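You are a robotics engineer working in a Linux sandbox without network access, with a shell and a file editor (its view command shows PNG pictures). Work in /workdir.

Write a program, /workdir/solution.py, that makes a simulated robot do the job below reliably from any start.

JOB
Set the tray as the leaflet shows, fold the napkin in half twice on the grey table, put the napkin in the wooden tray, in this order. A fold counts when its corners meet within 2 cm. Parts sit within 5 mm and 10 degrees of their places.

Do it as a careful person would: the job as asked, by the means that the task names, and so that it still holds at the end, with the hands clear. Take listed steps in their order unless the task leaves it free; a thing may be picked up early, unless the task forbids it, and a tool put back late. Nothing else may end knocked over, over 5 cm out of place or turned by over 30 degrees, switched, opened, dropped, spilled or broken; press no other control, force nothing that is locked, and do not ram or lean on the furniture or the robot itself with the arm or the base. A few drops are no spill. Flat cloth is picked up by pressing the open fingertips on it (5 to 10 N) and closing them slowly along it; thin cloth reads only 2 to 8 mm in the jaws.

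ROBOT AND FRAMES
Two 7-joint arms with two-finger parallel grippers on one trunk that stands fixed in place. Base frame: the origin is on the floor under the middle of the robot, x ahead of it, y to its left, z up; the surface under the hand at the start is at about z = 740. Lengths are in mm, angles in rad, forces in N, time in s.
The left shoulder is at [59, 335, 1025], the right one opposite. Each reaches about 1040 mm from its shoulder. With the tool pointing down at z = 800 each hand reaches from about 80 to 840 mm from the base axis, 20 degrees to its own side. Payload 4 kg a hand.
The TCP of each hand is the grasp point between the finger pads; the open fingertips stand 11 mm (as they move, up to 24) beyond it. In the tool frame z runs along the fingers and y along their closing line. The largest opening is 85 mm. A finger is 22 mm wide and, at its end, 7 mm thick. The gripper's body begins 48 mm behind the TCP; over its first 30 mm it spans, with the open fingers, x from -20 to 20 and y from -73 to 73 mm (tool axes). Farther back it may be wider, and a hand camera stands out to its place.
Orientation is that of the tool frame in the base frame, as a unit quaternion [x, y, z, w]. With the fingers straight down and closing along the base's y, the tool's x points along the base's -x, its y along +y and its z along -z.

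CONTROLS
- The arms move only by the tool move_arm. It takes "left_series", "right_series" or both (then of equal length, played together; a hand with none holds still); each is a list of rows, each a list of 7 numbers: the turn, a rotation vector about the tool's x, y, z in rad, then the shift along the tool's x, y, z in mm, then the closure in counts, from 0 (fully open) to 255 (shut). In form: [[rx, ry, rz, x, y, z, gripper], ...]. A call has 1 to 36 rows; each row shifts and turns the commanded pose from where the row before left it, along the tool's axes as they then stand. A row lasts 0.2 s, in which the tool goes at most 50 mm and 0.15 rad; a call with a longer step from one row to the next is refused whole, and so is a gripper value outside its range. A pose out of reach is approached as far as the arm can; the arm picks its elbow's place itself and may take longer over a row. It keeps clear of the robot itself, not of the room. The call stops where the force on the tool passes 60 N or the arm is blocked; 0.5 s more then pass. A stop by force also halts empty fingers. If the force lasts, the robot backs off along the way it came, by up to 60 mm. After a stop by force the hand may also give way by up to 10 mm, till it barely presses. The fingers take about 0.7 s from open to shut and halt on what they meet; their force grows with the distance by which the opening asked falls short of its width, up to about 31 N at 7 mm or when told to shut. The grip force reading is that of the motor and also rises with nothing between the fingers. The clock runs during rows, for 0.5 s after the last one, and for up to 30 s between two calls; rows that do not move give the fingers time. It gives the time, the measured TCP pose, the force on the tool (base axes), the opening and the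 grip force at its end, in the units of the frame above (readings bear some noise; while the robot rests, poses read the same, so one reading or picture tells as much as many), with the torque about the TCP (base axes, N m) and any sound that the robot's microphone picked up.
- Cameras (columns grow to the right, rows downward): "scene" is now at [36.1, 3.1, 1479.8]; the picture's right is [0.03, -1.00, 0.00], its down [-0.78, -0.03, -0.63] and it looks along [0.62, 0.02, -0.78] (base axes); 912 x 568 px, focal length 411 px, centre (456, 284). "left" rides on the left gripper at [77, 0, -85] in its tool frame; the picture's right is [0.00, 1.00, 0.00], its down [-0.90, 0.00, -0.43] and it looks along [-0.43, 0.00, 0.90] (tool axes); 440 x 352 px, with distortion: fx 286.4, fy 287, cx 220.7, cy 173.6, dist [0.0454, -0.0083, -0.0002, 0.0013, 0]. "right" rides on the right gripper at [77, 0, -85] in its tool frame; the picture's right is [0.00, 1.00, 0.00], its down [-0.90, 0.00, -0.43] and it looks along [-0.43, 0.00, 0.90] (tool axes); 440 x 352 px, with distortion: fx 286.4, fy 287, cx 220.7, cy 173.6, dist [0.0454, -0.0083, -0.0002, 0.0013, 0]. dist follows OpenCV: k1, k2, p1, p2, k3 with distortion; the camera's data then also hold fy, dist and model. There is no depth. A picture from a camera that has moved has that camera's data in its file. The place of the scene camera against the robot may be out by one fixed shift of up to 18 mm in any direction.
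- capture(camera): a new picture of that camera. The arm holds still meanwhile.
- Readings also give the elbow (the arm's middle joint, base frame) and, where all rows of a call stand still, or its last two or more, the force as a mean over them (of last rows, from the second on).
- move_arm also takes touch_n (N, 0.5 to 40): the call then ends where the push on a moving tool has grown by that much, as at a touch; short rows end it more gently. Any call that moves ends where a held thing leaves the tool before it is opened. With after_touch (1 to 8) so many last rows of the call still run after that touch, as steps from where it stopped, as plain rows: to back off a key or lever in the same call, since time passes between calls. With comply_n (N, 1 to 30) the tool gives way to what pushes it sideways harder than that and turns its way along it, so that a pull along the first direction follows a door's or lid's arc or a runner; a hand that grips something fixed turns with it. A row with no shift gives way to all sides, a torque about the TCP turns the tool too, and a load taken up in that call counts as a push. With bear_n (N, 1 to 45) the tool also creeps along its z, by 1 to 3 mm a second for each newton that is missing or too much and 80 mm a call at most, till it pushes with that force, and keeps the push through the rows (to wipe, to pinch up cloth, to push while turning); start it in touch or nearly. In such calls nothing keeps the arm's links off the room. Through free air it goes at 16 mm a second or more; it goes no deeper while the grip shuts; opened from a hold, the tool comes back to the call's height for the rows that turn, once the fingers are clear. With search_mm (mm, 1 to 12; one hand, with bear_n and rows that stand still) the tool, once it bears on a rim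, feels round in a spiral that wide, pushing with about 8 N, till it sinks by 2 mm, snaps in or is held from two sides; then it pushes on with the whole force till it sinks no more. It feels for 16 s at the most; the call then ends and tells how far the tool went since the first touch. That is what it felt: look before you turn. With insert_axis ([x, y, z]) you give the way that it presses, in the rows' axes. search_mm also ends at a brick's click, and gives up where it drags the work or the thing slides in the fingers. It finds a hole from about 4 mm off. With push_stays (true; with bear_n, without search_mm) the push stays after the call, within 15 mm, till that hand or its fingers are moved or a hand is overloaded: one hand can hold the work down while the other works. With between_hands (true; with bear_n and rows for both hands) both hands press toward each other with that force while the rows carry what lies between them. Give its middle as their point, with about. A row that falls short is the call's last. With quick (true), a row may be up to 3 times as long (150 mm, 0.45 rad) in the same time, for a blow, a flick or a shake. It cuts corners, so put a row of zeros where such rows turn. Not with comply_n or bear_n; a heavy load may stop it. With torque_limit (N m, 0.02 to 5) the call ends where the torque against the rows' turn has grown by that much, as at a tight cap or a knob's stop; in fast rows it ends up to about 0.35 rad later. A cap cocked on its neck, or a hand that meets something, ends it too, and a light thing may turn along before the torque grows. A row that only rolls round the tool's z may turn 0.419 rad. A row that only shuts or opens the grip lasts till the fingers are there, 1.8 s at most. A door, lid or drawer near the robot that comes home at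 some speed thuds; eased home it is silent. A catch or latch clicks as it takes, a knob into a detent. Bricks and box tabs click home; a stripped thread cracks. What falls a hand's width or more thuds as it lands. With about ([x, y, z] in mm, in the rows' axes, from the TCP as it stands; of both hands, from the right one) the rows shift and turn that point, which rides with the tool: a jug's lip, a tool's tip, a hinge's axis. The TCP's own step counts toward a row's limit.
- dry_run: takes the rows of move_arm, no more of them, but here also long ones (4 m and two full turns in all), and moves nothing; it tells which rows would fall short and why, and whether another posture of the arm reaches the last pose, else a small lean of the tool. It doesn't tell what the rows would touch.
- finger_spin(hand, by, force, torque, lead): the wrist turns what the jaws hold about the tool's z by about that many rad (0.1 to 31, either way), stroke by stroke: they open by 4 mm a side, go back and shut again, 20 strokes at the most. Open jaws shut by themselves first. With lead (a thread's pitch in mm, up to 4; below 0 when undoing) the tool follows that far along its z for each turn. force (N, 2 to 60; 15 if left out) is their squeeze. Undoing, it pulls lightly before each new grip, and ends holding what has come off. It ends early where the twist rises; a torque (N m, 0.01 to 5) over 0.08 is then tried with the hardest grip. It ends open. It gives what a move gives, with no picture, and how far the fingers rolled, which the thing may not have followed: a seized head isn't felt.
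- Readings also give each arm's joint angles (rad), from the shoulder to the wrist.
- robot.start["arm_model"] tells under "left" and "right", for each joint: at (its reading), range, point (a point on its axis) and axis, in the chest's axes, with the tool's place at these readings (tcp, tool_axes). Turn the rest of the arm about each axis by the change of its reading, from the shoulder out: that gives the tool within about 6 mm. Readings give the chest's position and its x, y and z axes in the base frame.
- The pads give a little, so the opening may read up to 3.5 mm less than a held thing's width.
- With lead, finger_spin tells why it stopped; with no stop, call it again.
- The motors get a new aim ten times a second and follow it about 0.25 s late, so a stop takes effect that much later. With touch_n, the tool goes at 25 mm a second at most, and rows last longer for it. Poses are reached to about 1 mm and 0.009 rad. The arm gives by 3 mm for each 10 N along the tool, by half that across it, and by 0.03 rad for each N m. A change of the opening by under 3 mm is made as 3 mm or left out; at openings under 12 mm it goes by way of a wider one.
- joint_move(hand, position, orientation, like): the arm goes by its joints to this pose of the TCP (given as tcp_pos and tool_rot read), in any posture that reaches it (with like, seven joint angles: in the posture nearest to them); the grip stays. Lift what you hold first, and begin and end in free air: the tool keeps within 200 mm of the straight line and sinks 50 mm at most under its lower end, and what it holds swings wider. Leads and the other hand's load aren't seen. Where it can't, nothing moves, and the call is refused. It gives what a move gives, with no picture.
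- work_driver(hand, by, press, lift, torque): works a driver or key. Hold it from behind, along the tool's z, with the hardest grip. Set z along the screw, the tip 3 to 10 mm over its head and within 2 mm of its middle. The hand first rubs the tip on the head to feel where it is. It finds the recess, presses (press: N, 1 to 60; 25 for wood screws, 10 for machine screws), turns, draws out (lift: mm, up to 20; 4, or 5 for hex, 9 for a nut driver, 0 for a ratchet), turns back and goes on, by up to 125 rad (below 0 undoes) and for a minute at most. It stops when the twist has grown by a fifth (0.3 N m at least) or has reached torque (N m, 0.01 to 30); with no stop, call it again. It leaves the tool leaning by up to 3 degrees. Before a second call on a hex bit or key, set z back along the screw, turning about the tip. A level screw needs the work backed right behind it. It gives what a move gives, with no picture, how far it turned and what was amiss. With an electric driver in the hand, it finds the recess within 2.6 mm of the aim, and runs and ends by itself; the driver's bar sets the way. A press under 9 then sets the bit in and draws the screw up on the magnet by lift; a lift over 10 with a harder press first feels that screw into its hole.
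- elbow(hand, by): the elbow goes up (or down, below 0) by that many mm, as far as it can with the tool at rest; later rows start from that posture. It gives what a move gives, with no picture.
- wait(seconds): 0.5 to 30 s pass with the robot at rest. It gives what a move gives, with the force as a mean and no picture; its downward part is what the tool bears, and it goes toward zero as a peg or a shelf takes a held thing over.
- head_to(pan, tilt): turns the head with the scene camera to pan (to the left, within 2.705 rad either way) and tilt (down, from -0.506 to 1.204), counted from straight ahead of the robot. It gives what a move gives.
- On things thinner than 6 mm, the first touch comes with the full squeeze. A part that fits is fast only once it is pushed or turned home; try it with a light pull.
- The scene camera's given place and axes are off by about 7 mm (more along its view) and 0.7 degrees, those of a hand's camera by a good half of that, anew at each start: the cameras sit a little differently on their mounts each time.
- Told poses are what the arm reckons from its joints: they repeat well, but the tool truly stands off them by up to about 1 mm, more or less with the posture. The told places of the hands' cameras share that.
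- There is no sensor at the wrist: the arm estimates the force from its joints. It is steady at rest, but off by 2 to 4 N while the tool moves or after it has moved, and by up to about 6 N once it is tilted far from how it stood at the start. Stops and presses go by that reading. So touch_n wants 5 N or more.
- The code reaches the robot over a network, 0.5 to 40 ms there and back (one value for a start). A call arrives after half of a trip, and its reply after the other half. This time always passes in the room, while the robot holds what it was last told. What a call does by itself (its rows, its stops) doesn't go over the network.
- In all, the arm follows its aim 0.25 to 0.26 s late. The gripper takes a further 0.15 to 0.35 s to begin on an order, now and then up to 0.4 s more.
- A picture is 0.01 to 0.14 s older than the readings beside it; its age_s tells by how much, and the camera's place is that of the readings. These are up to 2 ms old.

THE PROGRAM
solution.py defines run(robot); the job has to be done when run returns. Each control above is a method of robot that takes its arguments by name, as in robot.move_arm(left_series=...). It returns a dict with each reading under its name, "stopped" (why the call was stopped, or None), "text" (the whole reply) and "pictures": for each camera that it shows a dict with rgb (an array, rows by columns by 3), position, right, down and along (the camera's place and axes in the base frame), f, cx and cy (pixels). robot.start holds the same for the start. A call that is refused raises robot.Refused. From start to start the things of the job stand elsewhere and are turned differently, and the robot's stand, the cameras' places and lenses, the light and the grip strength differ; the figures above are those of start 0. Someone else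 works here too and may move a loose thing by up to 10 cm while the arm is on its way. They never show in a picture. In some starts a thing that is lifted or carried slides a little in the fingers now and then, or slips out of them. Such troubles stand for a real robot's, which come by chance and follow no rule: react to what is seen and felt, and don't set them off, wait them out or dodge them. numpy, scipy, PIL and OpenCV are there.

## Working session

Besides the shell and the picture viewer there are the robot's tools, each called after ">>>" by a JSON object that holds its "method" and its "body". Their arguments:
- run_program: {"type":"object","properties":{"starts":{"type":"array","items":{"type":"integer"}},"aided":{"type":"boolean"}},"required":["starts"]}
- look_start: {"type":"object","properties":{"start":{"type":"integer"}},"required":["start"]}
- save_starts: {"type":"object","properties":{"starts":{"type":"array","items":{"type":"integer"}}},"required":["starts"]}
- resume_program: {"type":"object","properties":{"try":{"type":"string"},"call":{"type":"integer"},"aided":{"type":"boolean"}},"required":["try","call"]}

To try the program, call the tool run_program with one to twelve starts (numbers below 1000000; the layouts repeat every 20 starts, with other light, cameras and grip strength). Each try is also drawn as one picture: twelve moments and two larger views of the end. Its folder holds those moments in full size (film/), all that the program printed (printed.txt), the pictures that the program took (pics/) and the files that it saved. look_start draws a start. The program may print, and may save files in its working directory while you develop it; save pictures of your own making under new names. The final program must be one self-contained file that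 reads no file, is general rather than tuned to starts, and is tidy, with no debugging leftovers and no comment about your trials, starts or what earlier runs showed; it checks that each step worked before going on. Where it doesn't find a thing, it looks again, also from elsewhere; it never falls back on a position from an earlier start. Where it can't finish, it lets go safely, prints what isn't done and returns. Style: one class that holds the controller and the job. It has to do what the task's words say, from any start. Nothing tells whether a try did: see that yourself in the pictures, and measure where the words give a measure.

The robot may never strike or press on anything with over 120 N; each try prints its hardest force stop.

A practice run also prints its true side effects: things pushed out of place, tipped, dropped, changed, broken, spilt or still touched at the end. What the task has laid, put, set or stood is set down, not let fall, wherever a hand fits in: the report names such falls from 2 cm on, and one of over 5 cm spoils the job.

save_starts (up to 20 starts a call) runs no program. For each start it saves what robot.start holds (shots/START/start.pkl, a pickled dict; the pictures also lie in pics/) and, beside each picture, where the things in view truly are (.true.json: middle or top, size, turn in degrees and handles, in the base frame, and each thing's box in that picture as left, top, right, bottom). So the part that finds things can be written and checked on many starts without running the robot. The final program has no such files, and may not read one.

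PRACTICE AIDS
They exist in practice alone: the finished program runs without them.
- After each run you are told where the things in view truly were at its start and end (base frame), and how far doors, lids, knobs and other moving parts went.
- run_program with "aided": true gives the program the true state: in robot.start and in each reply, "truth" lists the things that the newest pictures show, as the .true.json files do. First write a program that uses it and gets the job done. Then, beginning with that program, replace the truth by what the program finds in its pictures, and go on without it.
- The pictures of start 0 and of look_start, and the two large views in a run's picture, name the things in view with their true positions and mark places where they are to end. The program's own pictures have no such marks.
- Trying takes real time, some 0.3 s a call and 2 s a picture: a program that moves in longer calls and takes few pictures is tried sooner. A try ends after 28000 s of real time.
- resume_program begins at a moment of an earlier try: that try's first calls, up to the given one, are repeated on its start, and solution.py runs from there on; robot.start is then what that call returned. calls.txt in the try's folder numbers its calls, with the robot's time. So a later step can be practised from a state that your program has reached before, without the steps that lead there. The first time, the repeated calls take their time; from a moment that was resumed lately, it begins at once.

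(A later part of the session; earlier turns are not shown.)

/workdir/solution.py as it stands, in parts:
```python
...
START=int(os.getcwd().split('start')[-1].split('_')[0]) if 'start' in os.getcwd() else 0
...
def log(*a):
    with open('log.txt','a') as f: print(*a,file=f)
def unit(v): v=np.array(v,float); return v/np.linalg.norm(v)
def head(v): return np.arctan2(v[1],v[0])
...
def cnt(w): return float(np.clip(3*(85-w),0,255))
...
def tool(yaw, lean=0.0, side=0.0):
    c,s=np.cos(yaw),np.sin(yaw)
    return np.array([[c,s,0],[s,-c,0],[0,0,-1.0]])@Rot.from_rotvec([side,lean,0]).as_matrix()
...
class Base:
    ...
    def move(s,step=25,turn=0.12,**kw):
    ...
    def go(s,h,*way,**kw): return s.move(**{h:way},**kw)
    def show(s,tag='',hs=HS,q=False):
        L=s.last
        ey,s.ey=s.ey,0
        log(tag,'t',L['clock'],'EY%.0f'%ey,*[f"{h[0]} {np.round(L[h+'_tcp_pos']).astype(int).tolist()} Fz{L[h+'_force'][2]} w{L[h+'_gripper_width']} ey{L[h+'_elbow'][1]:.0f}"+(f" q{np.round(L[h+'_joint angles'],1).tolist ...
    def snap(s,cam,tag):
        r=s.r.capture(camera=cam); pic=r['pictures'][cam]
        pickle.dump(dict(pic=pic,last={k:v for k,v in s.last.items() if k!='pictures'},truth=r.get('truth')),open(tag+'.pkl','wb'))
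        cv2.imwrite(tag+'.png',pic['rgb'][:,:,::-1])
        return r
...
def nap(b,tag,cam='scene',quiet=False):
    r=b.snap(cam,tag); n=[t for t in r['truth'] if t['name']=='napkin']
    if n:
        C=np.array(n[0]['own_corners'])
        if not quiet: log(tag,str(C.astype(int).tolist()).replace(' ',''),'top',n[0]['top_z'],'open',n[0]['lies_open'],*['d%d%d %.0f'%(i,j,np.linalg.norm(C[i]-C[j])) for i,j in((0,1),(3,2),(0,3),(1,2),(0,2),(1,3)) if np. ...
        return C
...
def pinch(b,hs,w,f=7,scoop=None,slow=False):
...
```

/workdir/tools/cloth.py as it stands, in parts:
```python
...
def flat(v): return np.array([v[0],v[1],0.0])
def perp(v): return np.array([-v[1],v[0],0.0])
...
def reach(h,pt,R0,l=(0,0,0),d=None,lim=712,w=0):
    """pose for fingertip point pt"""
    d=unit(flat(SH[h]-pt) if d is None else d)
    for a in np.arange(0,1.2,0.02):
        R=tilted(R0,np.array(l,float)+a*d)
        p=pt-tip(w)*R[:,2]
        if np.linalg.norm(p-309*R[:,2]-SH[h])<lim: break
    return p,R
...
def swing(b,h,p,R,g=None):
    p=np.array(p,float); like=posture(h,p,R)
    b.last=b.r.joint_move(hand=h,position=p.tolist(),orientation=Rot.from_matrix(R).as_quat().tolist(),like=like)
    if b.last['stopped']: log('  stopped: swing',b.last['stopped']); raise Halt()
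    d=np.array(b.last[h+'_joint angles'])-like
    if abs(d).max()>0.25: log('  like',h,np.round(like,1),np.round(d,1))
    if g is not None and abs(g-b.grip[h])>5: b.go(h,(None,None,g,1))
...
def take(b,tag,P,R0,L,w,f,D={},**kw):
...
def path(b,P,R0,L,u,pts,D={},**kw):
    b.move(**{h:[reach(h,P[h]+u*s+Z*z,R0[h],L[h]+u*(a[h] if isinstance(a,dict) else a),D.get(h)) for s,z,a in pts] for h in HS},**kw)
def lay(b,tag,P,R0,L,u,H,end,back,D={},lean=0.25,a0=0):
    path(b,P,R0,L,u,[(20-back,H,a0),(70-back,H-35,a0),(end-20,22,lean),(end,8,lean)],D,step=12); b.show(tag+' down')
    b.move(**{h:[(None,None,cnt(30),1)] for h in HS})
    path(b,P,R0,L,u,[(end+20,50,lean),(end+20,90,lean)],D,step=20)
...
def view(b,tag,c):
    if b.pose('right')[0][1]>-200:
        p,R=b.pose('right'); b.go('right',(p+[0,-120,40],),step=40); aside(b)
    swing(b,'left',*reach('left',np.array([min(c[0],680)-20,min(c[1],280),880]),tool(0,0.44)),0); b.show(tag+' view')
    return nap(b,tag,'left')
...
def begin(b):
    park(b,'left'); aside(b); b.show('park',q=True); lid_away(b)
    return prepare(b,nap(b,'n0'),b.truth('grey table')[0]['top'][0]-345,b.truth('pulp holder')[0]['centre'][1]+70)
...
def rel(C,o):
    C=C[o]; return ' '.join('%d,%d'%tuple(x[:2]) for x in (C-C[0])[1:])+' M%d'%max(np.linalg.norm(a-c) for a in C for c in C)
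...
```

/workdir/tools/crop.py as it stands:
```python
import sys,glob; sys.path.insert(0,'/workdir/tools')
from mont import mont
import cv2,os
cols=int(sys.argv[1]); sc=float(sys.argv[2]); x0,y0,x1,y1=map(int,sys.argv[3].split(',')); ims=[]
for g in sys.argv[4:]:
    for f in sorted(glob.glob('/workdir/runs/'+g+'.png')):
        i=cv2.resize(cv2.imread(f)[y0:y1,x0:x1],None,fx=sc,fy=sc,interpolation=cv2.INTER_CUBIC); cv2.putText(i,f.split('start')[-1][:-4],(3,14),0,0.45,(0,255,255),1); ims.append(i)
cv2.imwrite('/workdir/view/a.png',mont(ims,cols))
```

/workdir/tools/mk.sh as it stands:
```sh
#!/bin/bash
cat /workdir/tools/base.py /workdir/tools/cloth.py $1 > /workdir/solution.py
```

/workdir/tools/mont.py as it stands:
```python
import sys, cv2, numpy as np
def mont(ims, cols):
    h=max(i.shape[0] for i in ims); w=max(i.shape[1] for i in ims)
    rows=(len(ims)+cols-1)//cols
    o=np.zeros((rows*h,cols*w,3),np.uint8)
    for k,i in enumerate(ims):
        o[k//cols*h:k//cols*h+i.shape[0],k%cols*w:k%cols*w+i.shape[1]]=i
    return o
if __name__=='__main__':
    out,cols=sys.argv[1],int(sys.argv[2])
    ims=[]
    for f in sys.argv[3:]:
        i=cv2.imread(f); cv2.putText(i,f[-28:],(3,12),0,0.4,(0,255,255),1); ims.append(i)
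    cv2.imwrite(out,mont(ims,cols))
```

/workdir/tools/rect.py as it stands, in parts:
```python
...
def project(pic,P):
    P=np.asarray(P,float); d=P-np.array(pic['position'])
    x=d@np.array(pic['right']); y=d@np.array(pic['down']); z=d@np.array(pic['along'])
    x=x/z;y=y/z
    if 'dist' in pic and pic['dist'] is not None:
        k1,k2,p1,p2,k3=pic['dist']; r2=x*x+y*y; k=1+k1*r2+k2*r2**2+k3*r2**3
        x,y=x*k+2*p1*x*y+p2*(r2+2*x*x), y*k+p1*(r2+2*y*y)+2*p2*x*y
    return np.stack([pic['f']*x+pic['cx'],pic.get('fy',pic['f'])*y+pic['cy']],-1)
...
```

View /workdir/view/a.png

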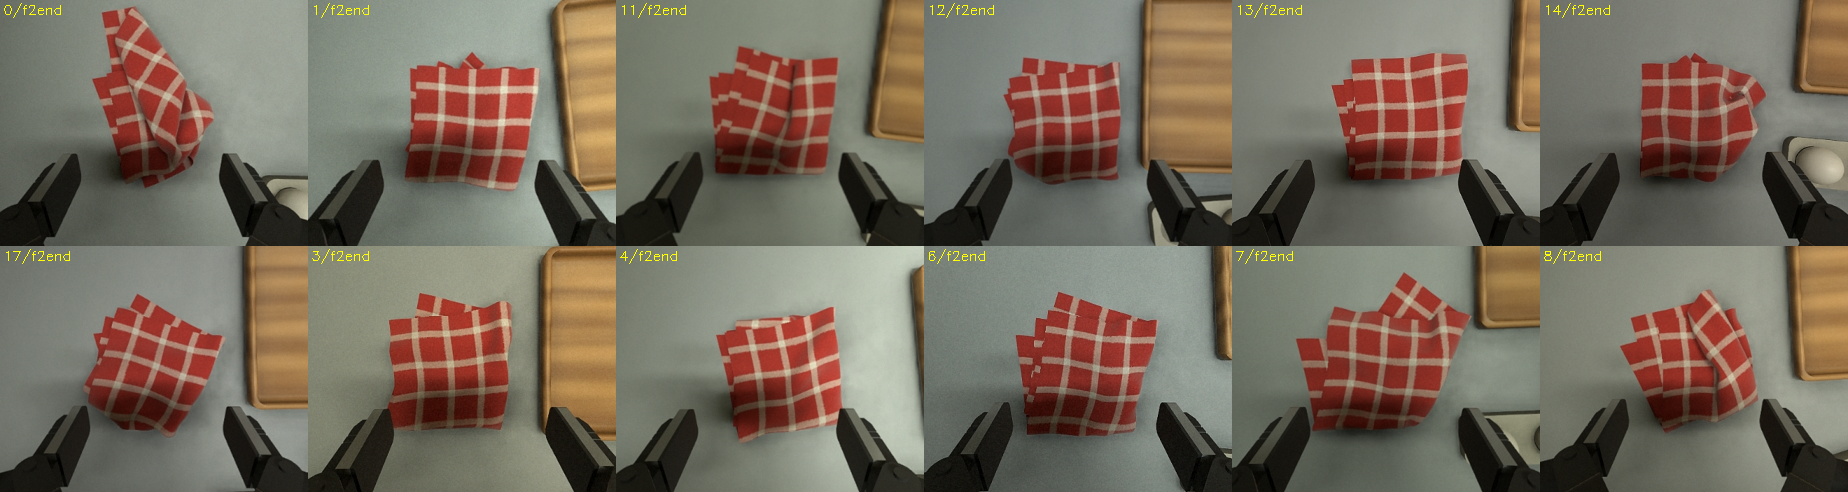

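```bash
cd /workdir; cat tools/hang.py; for r in 13 14 15 16; do echo == $r; python3 tools/st.py $r | cut -c1-170; done; python3 tools/hang.py 17 | head -30
```

```text
import sys,glob,pickle,numpy as np,os
def order(C):
    d=C-C.mean(0); i=int(np.argmin(d[:,0]+d[:,1])); w=lambda a:(a+np.pi)%(2*np.pi)-np.pi
    return np.argsort(w(np.arctan2(d[:,1],d[:,0])-np.arctan2(d[i,1],d[i,0])+0.1)%(2*np.pi))
def cor(f):
    d=pickle.load(open(f,'rb')); n=[t for t in d['truth'] if t['name']=='napkin']
    return (np.array(n[0]['own_corners']) if n else None),d['last']
for d in sorted(glob.glob('/workdir/runs/%03d_*'%int(sys.argv[1]))):
    o=order(cor(d+'/n0.pkl')[0]); print(d[-8:])
    for n in sys.argv[2:]:
        if not os.path.exists(f'{d}/{n}.pkl'): continue
        C,L=cor(f'{d}/{n}.pkl')
        if C is None: continue
        p=np.array(L['left_tcp_pos']); print('  ',n,str((C[o]-(p if 'end' not in n else C.mean(0))).round().astype(int).tolist()).replace(' ',''))
== 13
 s0 f1 -7,4 -7,3 |f2 7.2/7.5 -1,9 -10,17 -9,13 M19 z27 |c 8.1/8.5 0,20 -28,28 -11,1 M39 z34
 s22 f1 -9,4 -8,7 |f2 5.9/8.9 4,7 -7,10 -11,20 M22 z23 |c 6.3/7.3 -2,-12 -4,-3 -6,18 M30 z31
 s27 f1 -9,5 -5,6 |f2 6.0/8.0 2,7 -6,15 -8,14 M16 z24 |c 4.3/4.8 8,-5 -14,10 15,0 M30 z45
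 s36 f1 -11,3 -7,5 |f2 5.2/8.1 4,19 -19,29 -8,13 M34 z20 |c 3.7/7.8 2,15 -41,34 0,7 M53 z34
 s5 f1 -5,5 -3,0 |f2 7.6/10.1 0,7 -4,7 -8,11 M13 z21 |c 5.0/4.0 3,6 -35,33 -20,25 M48 z44
 s9 f1 -6,6 -5,4 |f2 5.2/4.3 5,17 -9,27 -4,14 M28 z19 |c 3.6/6.0 12,23 -17,37 -11,14 M40 z38
== 14
 s27 |f2 4.1/8.0 9,-14 10,-6 2,-1 M16 z22
== 15
(38,7,30,10) s14 f1 -10,4 -6,5 !stopped in row 8 (right hand): the held thing left the tool; the comm
(44,6,36,9) s12 f1 -8,4 -5,3 !stopped in row 10 (left hand): the held thing left the tool; the comm
(44,8,36,12) s11 f1 -8,4 -5,5 !stopped in row 6 (left hand): the held thing left the tool; the comma
(50,10,45,14) s1 f1 -9,4 -4,4 !stopped in row 4 (left hand): the held thing left the tool; the comma
(50,7,45,11) s3 f1 -6,5 -4,3 !stopped in row 4 (left hand): the held thing left the tool; the comma
(56,8,54,13) s13 f1 -9,5 -5,5 !stopped in row 7 (right hand): the held thing left the tool; the comm
== 16
(42,16,24)(60,8,24,6,True) s13 f1 -12,-9 -10,-2 |f2 4.1/4.1 36,13 9,35 5,25 M38 z35 |c 3.2/3.2 4,-23 30,101 34,81 M126 z43
(42,16,24)(60,8,24,6,True) s4 f1 -14,-10 -13,4 |f2 4.0/6.5 52,8 39,52 5,67 M78 z31 !stopped in row 9 (right hand): the held thing left the tool; the comm
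(42,9,24)(32,8,24,5,True) s12 f1 -6,4 -5,4 |f2 4.8/4.8 3,22 -4,25 -6,19 M25 z16 |c 2.9/4.8 2,26 12,62 -13,63 M64 z44
(42,9,24)(32,8,24,5,True) s3 f1 -16,-33 -22,-2 |f2 1.6/2.0 19,56 1,60 -29,85 M89 z37 |c 1.6/0.0 -9,12 51,-3 38,46 M62 z62
(50,16,24)(45,16,24,6,True) s1 !stopped in row 4 (right hand): the held thing left the tool; the comm
(50,16,24)(45,16,24,6,True) s11 f1 -11,6 -7,5 |f2 6.5/3.5 3,22 -13,30 -12,16 M32 z18 !stopped in row 10 (left hand): the held thing left the tool; the comm
(50,5,24)(45,4,24,6,True) s17 f1 -10,5 -7,4 |f2 1.9/2.4 87,-2 43,51 22,66 M94 z28 |c 2.9/0.0 63,11 17,62 -2,69 M90 z39
(50,5,24)(45,4,24,6,True) s7 f1 -9,6 -5,4 |f2 4.8/8.7 94,22 47,86 46,88 M99 z27 |c 2.3/0.0 76,0 46,78 43,125 M132 z43
(50,9,24)(45,8,24,6,True) s0 f1 -20,-29 -22,1 |f2 5.2/2.9 36,-25 9,-19 6,-22 M44 z17 |c 4.8/3.6 38,-61 -17,-34 11,-22 M72 z36
(50,9,24)(45,8,24,6,True) s8 f1 -9,3 -6,4 |f2 2.5/2.9 3,-2 -8,6 -16,7 M21 z26 |c 4.0/3.2 3,-5 -2,12 -9,7 M17 z41
(60,9,24)(45,16,24,6,False) s14 f1 -10,6 -7,5 |f2 4.3/4.0 10,-3 -8,9 -15,19 M33 z33 |c 4.3/9.9 10,-9 2,9 -21,30 M49 z44
(60,9,24)(45,16,24,6,False) s6 f1 -20,-27 -19,-7 !stopped in row 23 (left hand): the arm was blocked (upper arm on some
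7_start0
7_start1
_start11
_start12
_start13
_start14
_start17
7_start3
7_start4
7_start6
7_start7
7_start8
```

```bash
cd /workdir; ls runs | cut -d_ -f1 | uniq -c | tr '\n' ' '; for f in exp/e3.py exp/e4.py exp/e5.py; do echo "## $f"; head -c 2200 $f; done
```

```text
      1 002       1 003       4 004       6 005       3 006       3 007       3 008       2 009       1 010       6 011       2 012       6 013       1 014       6 015      12 016      12 017      12 018 ## exp/e3.py

def main(b):
    C=np.array(b.truth('napkin')[0]['own_corners']); C[:,2]=740
    u=unit(C[0]+C[3]-C[1]-C[2]); v=unit(C[2]+C[3]-C[0]-C[1])
    w,a,bb,ang=[(30,5,10,0),(20,14,10,0),(30,8,8,np.pi/4),(24,8,16,np.pi/2),(24,0,8,0),(14,9,6,0)][VAR%6]
    G={'right':C[1]+u*a+v*bb,'left':C[2]+u*a-v*bb}
    R={'right':tool(head(-v)-ang),'left':tool(head(v)+ang)}
    z=tip(w)
    b.move(left=[([600,208,950],tool(0)),(G['left']+Z*90,R['left'],cnt(w)),(G['left']+Z*(z+5),)],right=[([450,-100,950],),(G['right']+Z*90,R['right'],cnt(w)),(G['right']+Z*(z+5),)]); b.show('',q=True)
    al=lambda *w,**kw: b.move(left=w,right=w,**kw)
    al((None,None,None,6),bear_n=7); b.show('bear')
    al((None,None,255,8),(None,None,255,2),bear_n=7); b.show('shut'); b.snap('left','h0'); nap(b,'s0',quiet=True)
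    def mv(pts,**kw):
        return b.move(**{h:[(G[h]+u*s+Z*(24+z),reachable(h,G[h]+u*s+Z*(24+z),R[h])) for s,z in pts] for h in HS},**kw)
    mv([(0,15),(-20,60),(-20,130)],step=15); b.show('pull'); C1=nap(b,'s1'); b.snap('left','h1')
    L=((C1[0]+C1[3])/2-(C[1]+C[2])/2)@u
    end=L-10
    mv([(end-140,132)],step=15); nap(b,'s2',quiet=True)
    mv([(end-15,22),(end,8)],step=15); b.show('end',q=True); nap(b,'s3'); b.snap('left','h2')
    al((None,None,cnt(25),4)); nap(b,'s4'); b.snap('left','h3')
    mv([(end,60)],step=15)
    b.move(left=[([560,330,900],),([530,330,900],tool(0,0.44),0)],right=[([400,100,950],),([400,-100,950],)]); nap(b,'s5'); b.snap('left','h4')
## exp/e4.py

SETS=[[(30,17,10,0,7),(40,22,10,0,7),(50,27,10,0,7),(24,14,10,0,7),(30,17,10,0,10),(30,17,10,0,5)],
      [(40,14,10,0,7),(50,15,10,0,7),(60,15,10,0,7),(40,8,10,0,7),(40,14,10,0,10),(30,10,10,0,10)],
      [(40,15,15,45,7),(50,20,20,45,7),(60,15,15,45,7),(30,10,18,90,7),(40,10,23,90,7),(30,14,14,45,7)]]
def main(b):
    b.move(left=[([600,208,950],tool(0))],right=[([450,-100,950],)])
    for k,(w,a,bb,ang,f) in enumerate(SETS[VAR%3]):
        C=nap(b,'c',quiet=True); C[:,2]=740; ang=np.radians(ang)
        u=unit(C[0]+C[3]-C[1]-C[2]); v=unit(C[2]+C[3]-C[0]-C[1])
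        G={'right':C[1]+u*a+v*bb,'left':C[2]+u*a-v*bb}
        R={'right':tool(head(-v)-ang),'left':tool(head(v)+ang)}
        z=tip(w)
        b.move(**{h:[(G[h]+Z*80,R[h],None),(None,None,cnt(w),1),(G[h]+Z*(z+4),),(None,None,None,1)] for h in HS})
        t=b.last['clock']; pinch(b,HS,w,f); ws=[b.last[h+'_gripper_width'] for h in HS]; t=b.last['clock']-t
        try: b.move(**{h:[(G[h]+Z*75+u*15,)] for h in HS},step=12)
        except Halt: pass
        C1=nap(b,'c','left',quiet=True); b.snap('left',f'l{k}'); b.snap('right',f'r{k}')
        rel=[np.round([(C1[i]-b.pose(h)[0])@x for x in (u,s*v,Z)]).astype(int).tolist() for h,i,s in(('left',2,-1),('right',1,1))]
        log((w,a,bb,round(np.degrees(ang)),f),'t%.1f'%t,ws,[b.last[h+'_gripper_width'] for h in HS],rel)
        b.move(**{h:[(G[h]+Z*30-u*5,),(None,None,cnt(40),1),(G[h]+Z*100,)] for h in HS},step=15)
## exp/e5.py

def fold(b,tag,P,u,v,w,f,lean,hang=152,spread=2,wr=30):
    """P: pinch points; u: laying direction; v: from right to left hand"""
    R={'right':tool(head(-v)),'left':tool(head(v))}; z=tip(w)
    b.move(**{h:[(P[h]+Z*100,R[h],None),(None,None,cnt(w),1),(P[h]+Z*(z+6),),(None,None,None,1)] for h in HS}); b.show(tag+' at',q=True)
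    pinch(b,HS,w,f); b.show(tag+' shut'); b.snap('left',tag+'h0')
    S={'left':v*spread,'right':-v*spread}
    def mv(pts,**kw):
        b.move(**{h:[(P[h]+S[h]+u*s+Z*(24+z),lean_to(R[h],u,a)) for s,z,a in pts] for h in HS},**kw)
    H=hang-w/2
    mv([(0,30,0),(-15,H+15,0)],step=15); b.show(tag+' up'); nap(b,tag+'s1')
    mv([(15,H-15,0.05),(hang-25,22,lean*0.9),(hang-10,8,lean)],step=12); b.show(tag+' down'); nap(b,tag+'s2',quiet=True); b.snap('left',tag+'h2')
    b.move(**{h:[(None,None,cnt(wr),1)] for h in HS}); b.snap('left',tag+'h3')
    mv([(hang+20,50,lean),(hang+20,110,0)],step=20)
def look(b,tag,c):
    b.move(left=[([c[0]-20,c[1],900],tool(0,0.44),0)],right=[([400,-100,950],)]); C=nap(b,tag+'s5'); b.snap('left',tag+'h4'); return C
def main(b):
    w,f,lean,inset=[(40,7,0.5,12),(34,7,0.25,12),(50,9,0.5,16)][VAR%3]
    b.move(left=[([600,208,950],tool(0))],right=[([450,-100,950],)])
    C=np.array(b.truth('napkin')[0]['own_corners']); C[:,2]=740
    a,e=(C[0]+C[1])/2,(C[2]+C[3])/2; v=unit(e-a); u=np.cross(v,Z)
    fold(b,'A',{'right':a+v*(inset+3),'left':e-v*inset},u,v,w,f,lean)
    C=look(b,'A',[565,190]); C[:,2]=740
    n,fa=(C[0]+C[1])/2,(C[2]+C[3])/2; u=unit(n-fa); v=np.cross(Z,u)*-1
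    if v[1]<0: v=-v
    m=(n+fa)/2
    b.move(left=[([565,300,900],tool(np.pi/2))],right=[([500,0,900],tool(0)),([520,60,900],tool(-np.pi/2))])
    fold(b,'B',{'right':m-v*(150-inset),'left':m-v*(inset+2)},u,v,w,f,lean)
    C=look(b,'B',[500,190])
```

```bash
cd /workdir; python3 - <<'EOF'
import glob,pickle,numpy as np,os
def order(C):
    d=C-C.mean(0); i=int(np.argmin(d[:,0]+d[:,1])); w=lambda a:(a+np.pi)%(2*np.pi)-np.pi
    return np.argsort(w(np.arctan2(d[:,1],d[:,0])-np.arctan2(d[i,1],d[i,0])+0.1)%(2*np.pi))
def cor(f):
    if not os.path.exists(f): return None,None
    d=pickle.load(open(f,'rb')); n=[t for t in d['truth'] if t['name']=='napkin']
    return (np.array(n[0]['own_corners']) if n else None),d['last']
s=lambda A:' '.join('%d,%d,%d'%tuple(x) for x in A)
for d in sorted(glob.glob('runs/013_*')+glob.glob('runs/017_*')):
    o=order(cor(d+'/n0.pkl')[0]); H,L=cor(d+'/f2up.pkl'); E,_=cor(d+'/f2end.pkl')
    if H is None or E is None: continue
    H=H[o];E=E[o]
    print(d[5:].ljust(12),'c0',s([H[0]-L['left_tcp_pos']]).ljust(14),'hang',s((H-H[0])[1:]).ljust(34),'end',' '.join('%d,%d'%tuple(x[:2]) for x in (E-E[0])[1:]))
EOF
python3 tools/crop.py 4 3.0 280,170,420,300 '017_start7/f2up' '017_start0/f2up' '017_start13/f2up' '017_start12/f2up'
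```

```text
013_start0   c0 -12,-3,-161    hang 18,3,-1 19,2,10 -2,11,3            end -1,9 -10,17 -9,13
013_start22  c0 -2,-22,-165    hang 8,-3,-1 8,-14,12 -6,11,5           end 4,7 -7,10 -11,20
013_start27  c0 0,-7,-164      hang 11,0,0 10,1,10 -2,12,5             end 2,7 -6,15 -8,14
013_start36  c0 -1,-4,-162     hang 5,11,-3 4,29,22 -2,12,4            end 4,19 -19,29 -8,13
013_start5   c0 3,-16,-169     hang 1,2,2 6,-7,11 -5,9,5               end 0,7 -4,7 -8,11
013_start9   c0 0,0,-164       hang 3,15,1 15,27,20 -1,11,7            end 5,17 -9,27 -4,14
017_start0   c0 -7,-8,-163     hang 15,8,0 13,12,14 -4,19,7            end 2,14 -7,24 -11,8
017_start1   c0 -6,-20,-165    hang 0,4,-1 20,-10,12 -2,8,6            end 3,12 -3,14 -53,17
017_start11  c0 -54,-70,-170   hang 51,40,0 76,86,26 34,90,26          end 48,33 41,77 19,95
017_start12  c0 -8,-6,-163     hang 15,5,-2 14,8,15 -1,15,6            end 0,14 -15,21 -15,17
017_start13  c0 -5,-2,-163     hang 12,1,0 10,10,17 -3,18,4            end 0,10 -10,21 -10,16
017_start14  c0 -28,-34,-168   hang 8,23,0 33,57,24 16,34,11           end 10,23 -40,73 -35,55
017_start17  c0 5,-1,-165      hang 5,12,-2 30,19,23 1,13,9            end 11,15 -6,27 -5,18
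017_start3   c0 -6,2,-161      hang 6,13,0 21,26,29 -1,10,3            end 1,25 -25,30 -9,15
017_start4   c0 -65,-77,-170   hang 55,34,0 72,96,23 51,86,14          end 90,7 31,95 32,85
017_start7   c0 -5,-4,-164     hang 1,14,-1 6,26,14 -3,8,6             end -1,22 -9,27 -10,13
017_start8   c0 -13,-3,-161    hang 7,-5,-3 9,4,15 -1,10,1             end 2,7 -15,19 -8,12
```

View /workdir/view/a.png

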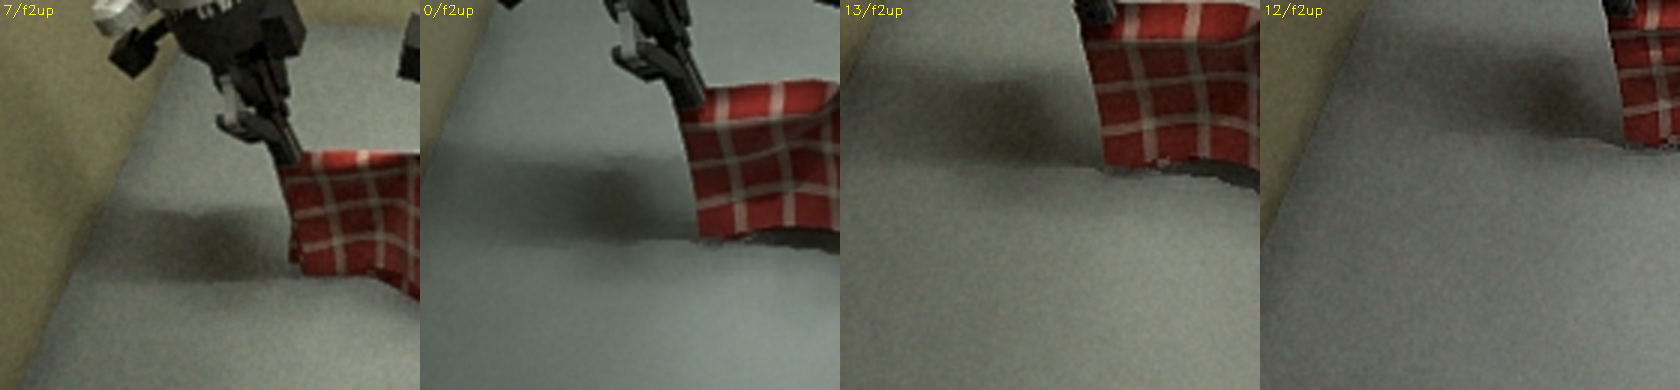

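```bash
cd /workdir; for d in runs/004_* runs/005_*; do echo $d $(ls $d/*.png | xargs -n1 basename | tr '\n' ' '); done | head -3; for d in runs/005_*; do echo $d; grep -E '^s5|^shut' $d/log.txt | cut -c1-170; done; cat runs/006_*/log.txt | cut -c1-150; python3 tools/crop.py 6 0.7 0,0,440,352 '005_*/h1' '005_*/h4'
```

```text
runs/004_start24 film.png h0.png h1.png h2.png h3.png h4.png s0.png s1.png s2.png s3.png s4.png s5.png
runs/004_start4 film.png h0.png h1.png h2.png h3.png h4.png s0.png s1.png s2.png s3.png s4.png s5.png
runs/004_start44 film.png h0.png h1.png h2.png h3.png h4.png s0.png s1.png s2.png s3.png s4.png s5.png
runs/005_start104
shut t 33.6 l [720, 122, 765] Fz6.5 w0.8 ey214 r [427, 114, 765] Fz6.4 w1.6 ey-144
runs/005_start24
shut t 20.4 l [715, 126, 765] Fz6.6 w1.9 ey209 r [432, 117, 765] Fz6.6 w0.0 ey-138
runs/005_start4
shut t 19.0 l [717, 118, 764] Fz7.7 w0.0 ey210 r [431, 110, 765] Fz5.7 w0.0 ey-157
runs/005_start44
shut t 19.3 l [717, 120, 765] Fz6.3 w0.0 ey216 r [433, 113, 765] Fz8.0 w1.5 ey-120
s5 [[348,346,741],[411,333,758],[555,104,741],[652,342,741]] top 765.0 open 0.6 d01 67
runs/005_start64
shut t 15.5 l [709, 120, 765] Fz6.2 w0.0 ey207 r [439, 113, 765] Fz7.4 w0.0 ey-107
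s5 [[409,402,741],[428,103,741],[723,113,741],[712,411,741]] top 742.0 open 1.0
runs/005_start84
shut t 23.6 l [719, 112, 765] Fz6.0 w1.6 ey218 r [429, 104, 765] Fz8.1 w1.6 ey-143
s5 [[410,400,741],[422,98,741],[725,104,741],[714,406,741]] top 742.0 open 1.0
  SHORT left 5 
  SHORT right 4 
(40, 14, 10, 0, 7) t5.5 [1.5, 1.5] [1.5, 1.5] [[1, -7, -25], [0, -7, -25]]
  SHORT left 7 
  SHORT right 4 
(50, 15, 10, 0, 7) t7.0 [6.3, 1.5] [5.5, 1.5] [[-3, -9, -26], [0, -8, -24]]
  SHORT left 6 
  SHORT right 4 
(60, 15, 10, 0, 7) t8.0 [2.2, 1.5] [2.2, 1.5] [[0, -9, -24], [0, -15, -31]]
  SHORT left 7 
  SHORT right 5 
(40, 8, 10, 0, 7) t10.6 [3.0, 8.9] [3.0, 8.5] [[0, -17, -23], [-3, -4, -24]]
  SHORT left 11 
  SHORT right 6 
(40, 14, 10, 0, 10) t9.2 [5.5, 1.9] [1.9, 1.9] [[0, 1, -15], [6, -2, -61]]
  SHORT left 63 
  SHORT right 71 
(30, 10, 10, 0, 10) t4.4 [0.0, 0.0] [0.0, 0.0] [[-26, -12, -74], [-24, -8, -70]]
real 320
  SHORT left 5 
  SHORT right 7 
(30, 17, 10, 0, 7) t4.9 [2.2, 1.4] [2.2, 1.4] [[-1, -6, -24], [-18, 9, -33]]
  SHORT left 7 
  SHORT right 6 
(40, 22, 10, 0, 7) t15.2 [2.5, 2.2] [2.2, 2.2] [[-1, -9, -19], [-5, 5, -35]]
  SHORT left 7 
  SHORT right 8 
(50, 27, 10, 0, 7) t9.7 [11.2, 4.3] [11.2, 2.2] [[1, -17, -44], [17, 1, -52]]
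  SHORT left 6 
  SHORT right 6 
(24, 14, 10, 0, 7) t4.7 [0.0, 0.0] [0.0, 0.0] [[-19, -12, -67], [-15, -5, -69]]
  SHORT left 9 
  SHORT right 8 
(30, 17, 10, 0, 10) t8.7 [2.2, 4.0] [2.2, 1.4] [[-8, -10, -66], [-13, -6, -66]]
  SHORT left 4 
  SHORT right 4 
(30, 17, 10, 0, 5) t5.5 [2.2, 0.0] [2.2, 0.0] [[-14, -18, -63], [-28, -2, -70]]
real 349
  stopped: stopped in row 4 (right hand): the held thing left the tool; the commanded pose is now the measured one
halt t 20.8 l [708, 137, 791] Fz-1.0 w0.0 ey226 r [434, 128, 791] Fz1.3 w0.0 ey-117
(40, 15, 15, 45, 7) t9.0 [0.0, 7.2] [0.0, 0.0] [[-33, -19, -50], [-24, 0, -50]]
  SHORT left 7 
  SHORT right 6 
(50, 20, 20, 45, 7) t9.7 [2.1, 2.1] [2.1, 2.1] [[-2, 1, -26], [-5, -8, -33]]
  SHORT left 9 
  SHORT right 6 
(60, 15, 15, 45, 7) t12.0 [2.1, 6.3] [2.1, 2.1] [[1, 0, -25], [1, 1, -24]]
  SHORT left 6 
  SHORT right 7 
  SHORT left 6 
  SHORT right 4 
(30, 10, 18, 90, 7) t4.7 [0.3, 1.2] [0.3, 1.2] [[0, -9, -57], [-5, -21, -43]]
  SHORT left 9 
(40, 10, 23, 90, 7) t9.1 [6.3, 2.1] [1.5, 2.1] [[-16, 4, -51], [-9, -8, -36]]
  SHORT left 5 
  SHORT left 4 
(30, 14, 14, 45, 7) t4.7 [1.5, 1.5] [1.5, 1.5] [[-28, 15, -40], [-11, -4, -35]]
real 362
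```

View /workdir/view/a.png

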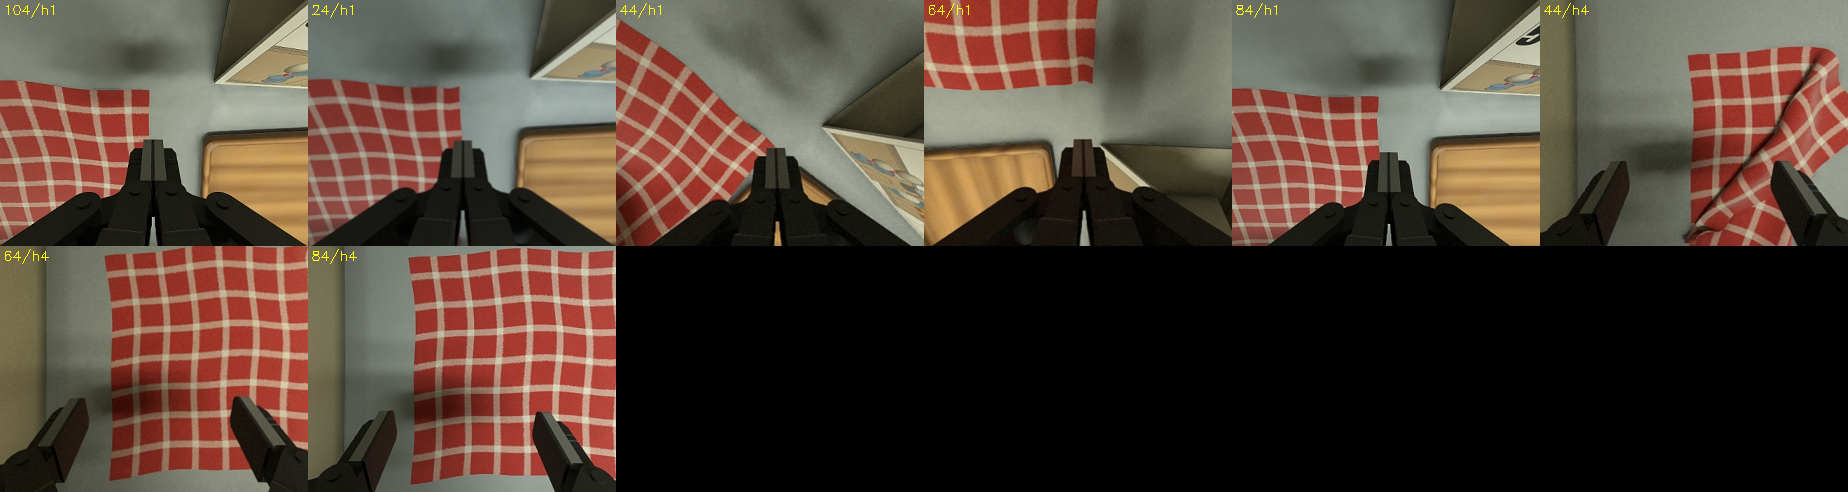

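```bash
cd /workdir; cat tools/rect.py; python3 - <<'EOF'
import sys; sys.path.insert(0,'tools')
import glob,pickle,numpy as np,cv2
from rect import project
from mont import mont
ims=[]
for s in (0,1,4,7,12,14):
    d=pickle.load(open(f'runs/018_start{s}/n1.pkl','rb')); C=np.array([t for t in d['truth'] if t['name']=='napkin'][0]['own_corners']); print(s,C[:,:2].tolist())
    c=C.mean(0); ex=C[2]+C[3]-C[0]-C[1]; ex/=np.linalg.norm(ex); ey=np.cross([0,0,1],ex)
    g=np.arange(-170,170,0.7); P=c+(-g[:,None,None])*ex+(-g[None,:,None])*ey
    uv=project(d['pic'],P.reshape(-1,3)).reshape(len(g),len(g),2).astype(np.float32)
    im=cv2.remap(d['pic']['rgb'][:,:,::-1],uv[...,0],uv[...,1],cv2.INTER_CUBIC); n=len(g)//2
    cv2.line(im,(n,0),(n,2*n),(255,255,0),1); cv2.line(im,(0,n),(2*n,n),(255,255,0),1); ims.append(im)
cv2.imwrite('view/a.png',mont(ims,3))
EOF
```

```text
import numpy as np, cv2, pickle
def project(pic,P):
    P=np.asarray(P,float); d=P-np.array(pic['position'])
    x=d@np.array(pic['right']); y=d@np.array(pic['down']); z=d@np.array(pic['along'])
    x=x/z;y=y/z
    if 'dist' in pic and pic['dist'] is not None:
        k1,k2,p1,p2,k3=pic['dist']; r2=x*x+y*y; k=1+k1*r2+k2*r2**2+k3*r2**3
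        x,y=x*k+2*p1*x*y+p2*(r2+2*x*x), y*k+p1*(r2+2*y*y)+2*p2*x*y
    return np.stack([pic['f']*x+pic['cx'],pic.get('fy',pic['f'])*y+pic['cy']],-1)
def rect(pic,c,yaw,z,xr,yr,s):
    a,b=np.meshgrid(np.arange(xr[0],xr[1],1/s),np.arange(yr[1],yr[0],-1/s))
    co,si=np.cos(yaw),np.sin(yaw)
    P=np.stack([c[0]+co*a-si*b,c[1]+si*a+co*b,np.full_like(a,z)],-1)
    uv=project(pic,P).astype(np.float32)
    return cv2.remap(pic['rgb'],uv[...,0]-0.5,uv[...,1]-0.5,cv2.INTER_CUBIC)
0 [[471.0, 362.0], [486.0, 60.0], [790.0, 69.0], [774.0, 372.0]]
1 [[433.0, 366.0], [447.0, 63.0], [751.0, 72.0], [735.0, 374.0]]
4 [[406.0, 397.0], [423.0, 95.0], [726.0, 106.0], [708.0, 409.0]]
7 [[430.0, 386.0], [453.0, 84.0], [756.0, 103.0], [733.0, 404.0]]
12 [[426.0, 338.0], [448.0, 36.0], [751.0, 54.0], [727.0, 356.0]]
14 [[440.0, 381.0], [459.0, 79.0], [763.0, 93.0], [743.0, 395.0]]
```

View /workdir/view/a.png

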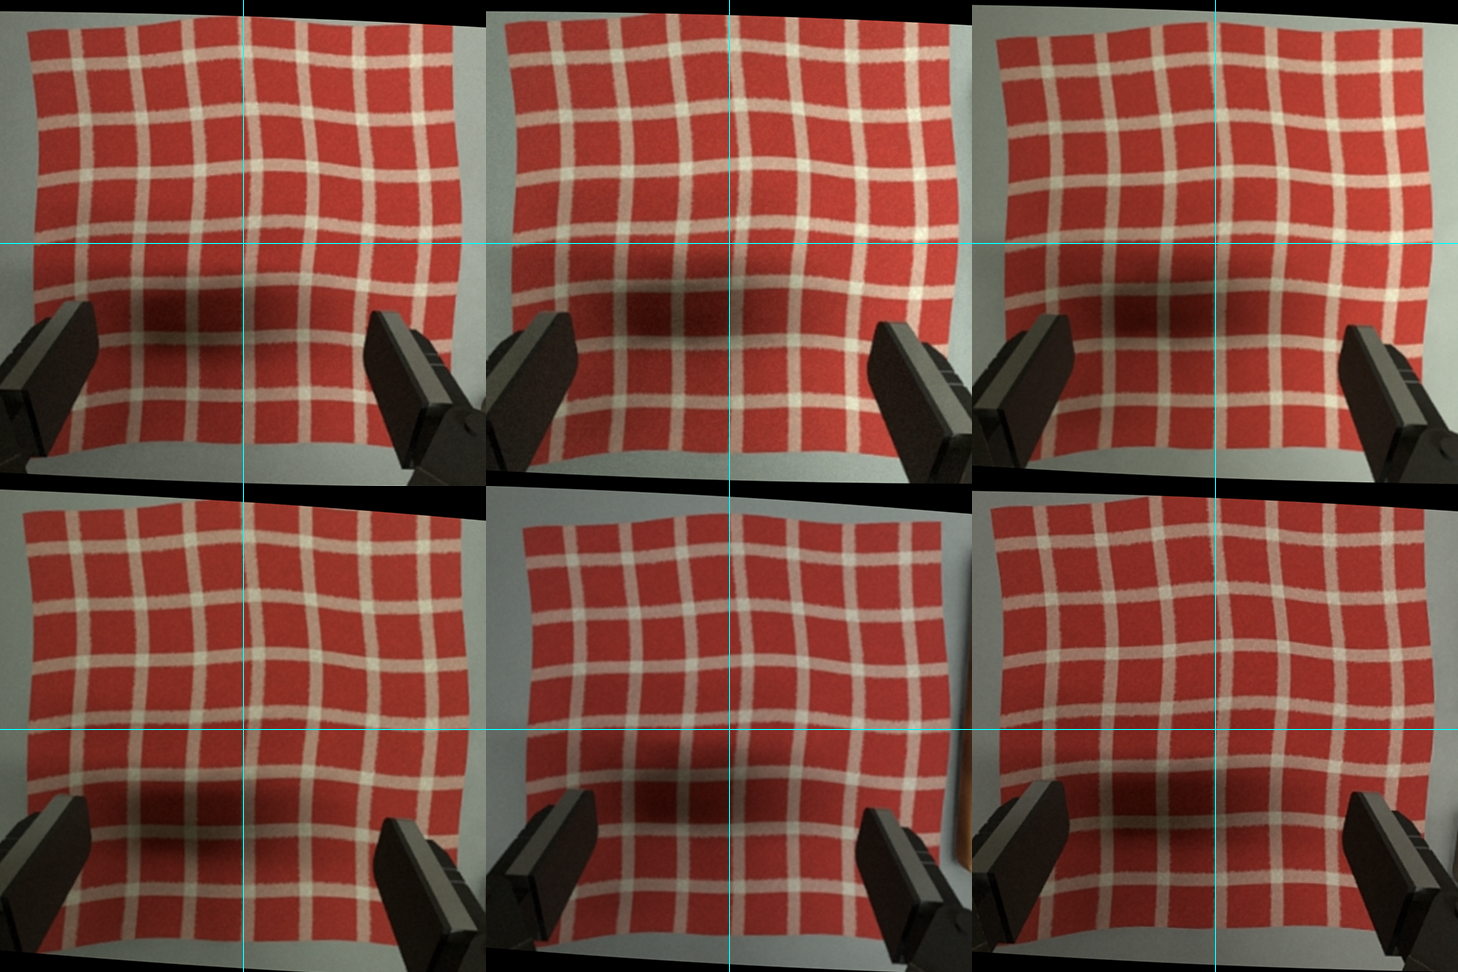

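```bash
cd /workdir; cat >> tools/cloth.py <<'EOF'

def fold1r(b,C,o,w=45,f=8):
    K=C[o]; near=(K[0]+K[3])/2; far=(K[1]+K[2])/2; v=unit(flat(far-near)); u=perp(v)
    P={'right':flat(near)+v*15+TZ*Z,'left':flat(far)-v*15+TZ*Z}
    R0={h:tool(head(v)) for h in HS}; L={h:np.zeros(3) for h in HS}
    take(b,'f1',P,R0,L,w,f,D={'right':-v,'left':-v})
    P={'right':P['right']-v*2,'left':P['left']+v*2}; H=152-w/2; a=dict(left=-0.1,right=-0.4); e=dict(left=0.2,right=0.0); D={'right':-v,'left':-v}
    path(b,P,R0,L,u,[(0,30,dict(left=0,right=-0.15)),(-20,H+25,a),(-160,H+30,a),(-140,H,a),(-90,H-35,a),(7,22,e),(27,8,e)],D,step=13); b.show('f1 down')
    b.move(**{h:[(None,None,cnt(30),1)] for h in HS})
    path(b,P,R0,L,u,[(40,50,e),(30,90,a)],D,step=20)
    return view(b,'f1end',(near+far)/2-u*30)
def fold2r(b,C,o,w=50,f=9,ins=16,ln=0.2,bias=0,bo=0,insc=16,wc=None,**kw):
    K=C[o]; near=(K[0]+K[3])/2; far=(K[1]+K[2])/2; u=unit(flat(near-far)); v=-perp(u); m=flat(near+far)/2+TZ*Z
    P={'right':m+v*ins-u*bo,'left':m+v*(149-insc)-u*bias}
    R0={'left':tool(head(v)),'right':tool(head(-v))}; L={'left':v*ln,'right':-v*ln}
    take(b,'f2',P,R0,L,w,f,D={'left':v,'right':-v},**kw); ws='w%.0f/%.0f'%tuple(b.last[h+'_gripper_width'] for h in HS); b.snap('right','f2grip')
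    P={'right':m+v*(ins-2),'left':m+v*(151-insc)}; H=152-w/2; end=min(92,m[0]-470); back=H+60-end
    path(b,P,R0,L,u,[(0,30,0),(0,H+25,0),(-back,H+25,0)],step=15); b.show('f2 up')
    nap(b,'f2up',quiet=True)
    lay(b,'f2',P,R0,L,u,H,end,back,lean=0.15)
    C1=view(b,'f2end',m+v*75+u*(end-60)); log('RES f2',ws,rel(C1,o))
    return C1,u,v
def two_stage(b,C,o,u,v,ins=18,tw=0.0,w=42,lift=50,tag='a'):
    K=flat(C.mean(0))+TZ*Z; m=K+u*(148+6-w/2); ln=0.2 if ins<25 else 0.3
    h='left'; P=m+v*(149-ins); R0=tool(head(v)); p,R=reach(h,P+Z*7,R0,v*ln,w=w)
    swing(b,h,p+Z*100,R); b.go(h,(p+Z*30,None,cnt(w)),(p,),(None,None,None,1)); pinch(b,[h],w,8)
    P=P-u*38; b.go(h,reach(h,P+u*15+Z*25,R0,v*ln),reach(h,P+Z*lift,R0,v*(ln+tw)),step=12)
    g='right'; Q=m+v*14-u*38; Rg=tool(head(-v)); p,R=reach(g,Q+Z*22,Rg,-v*0.35,d=-v,w=0)
    swing(b,g,p+[0,-130,130],R); b.go(g,(p-R[:,2]*70,None,cnt(70))); b.snap(g,tag+'0')
    b.go(g,(p,),step=15); b.snap(g,tag+'1'); b.go(g,(None,None,cnt(14),1),(None,None,255,1)); b.snap(g,tag+'2')
    b.go(h,(None,None,cnt(50),1)); b.snap(h,tag+'3'); P=m+v*133-u*38; b.go(h,reach(h,P+Z*22,R0,v*0.2),step=12); b.go(h,(None,None,cnt(14),1),(None,None,255,1)); b.snap(h,tag+'4')
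    ws='w%.0f/%.0f'%tuple(b.last[h+'_gripper_width'] for h in HS)
    P={'left':P,'right':Q}; R0={'left':R0,'right':Rg}; L={'left':v*0.2,'right':-v*0.35}; H=108
    path(b,P,R0,L,u,[(-60,H,0),(-130,H+25,0)],{'right':-v},step=15); nap(b,tag+'up',quiet=True)
    lay(b,tag,P,R0,L,u,H,0,H+50,{'right':-v},lean=0.15)
    C1=view(b,tag+'end',K+v*75+u*75); log('RES',tag,ws,rel(C1,o)); return C1
EOF
cat > exp/e13.py <<'EOF'
S=[0,1,3,4,6,7,8,11,12,13,14,17]
def main(b):
    k=S.index(START%20); w=[55,70,85][k%3]; bias=[0,8][k//3%2]; ins,tw=[(18,0),(40,0),(18,0.25),(40,0.2)][k//3]; log('PAR',w,bias,ins,tw)
    C,o=begin(b)
    C=fold1r(b,C,o); K=C[o]; log('RES f1 %d,%d %d,%d'%(*(K[3]-K[0])[:2],*(K[2]-K[1])[:2]))
    C,u,v=fold2r(b,C,o,w=w,bias=bias)
    if np.ptp(C,axis=0).max()<70: two_stage(b,C,o,u,v,ins,tw)
EOF
tools/mk.sh exp/e13.py; python3 -c "import ast;ast.parse(open('solution.py').read())"
```

```text
(no output)
```

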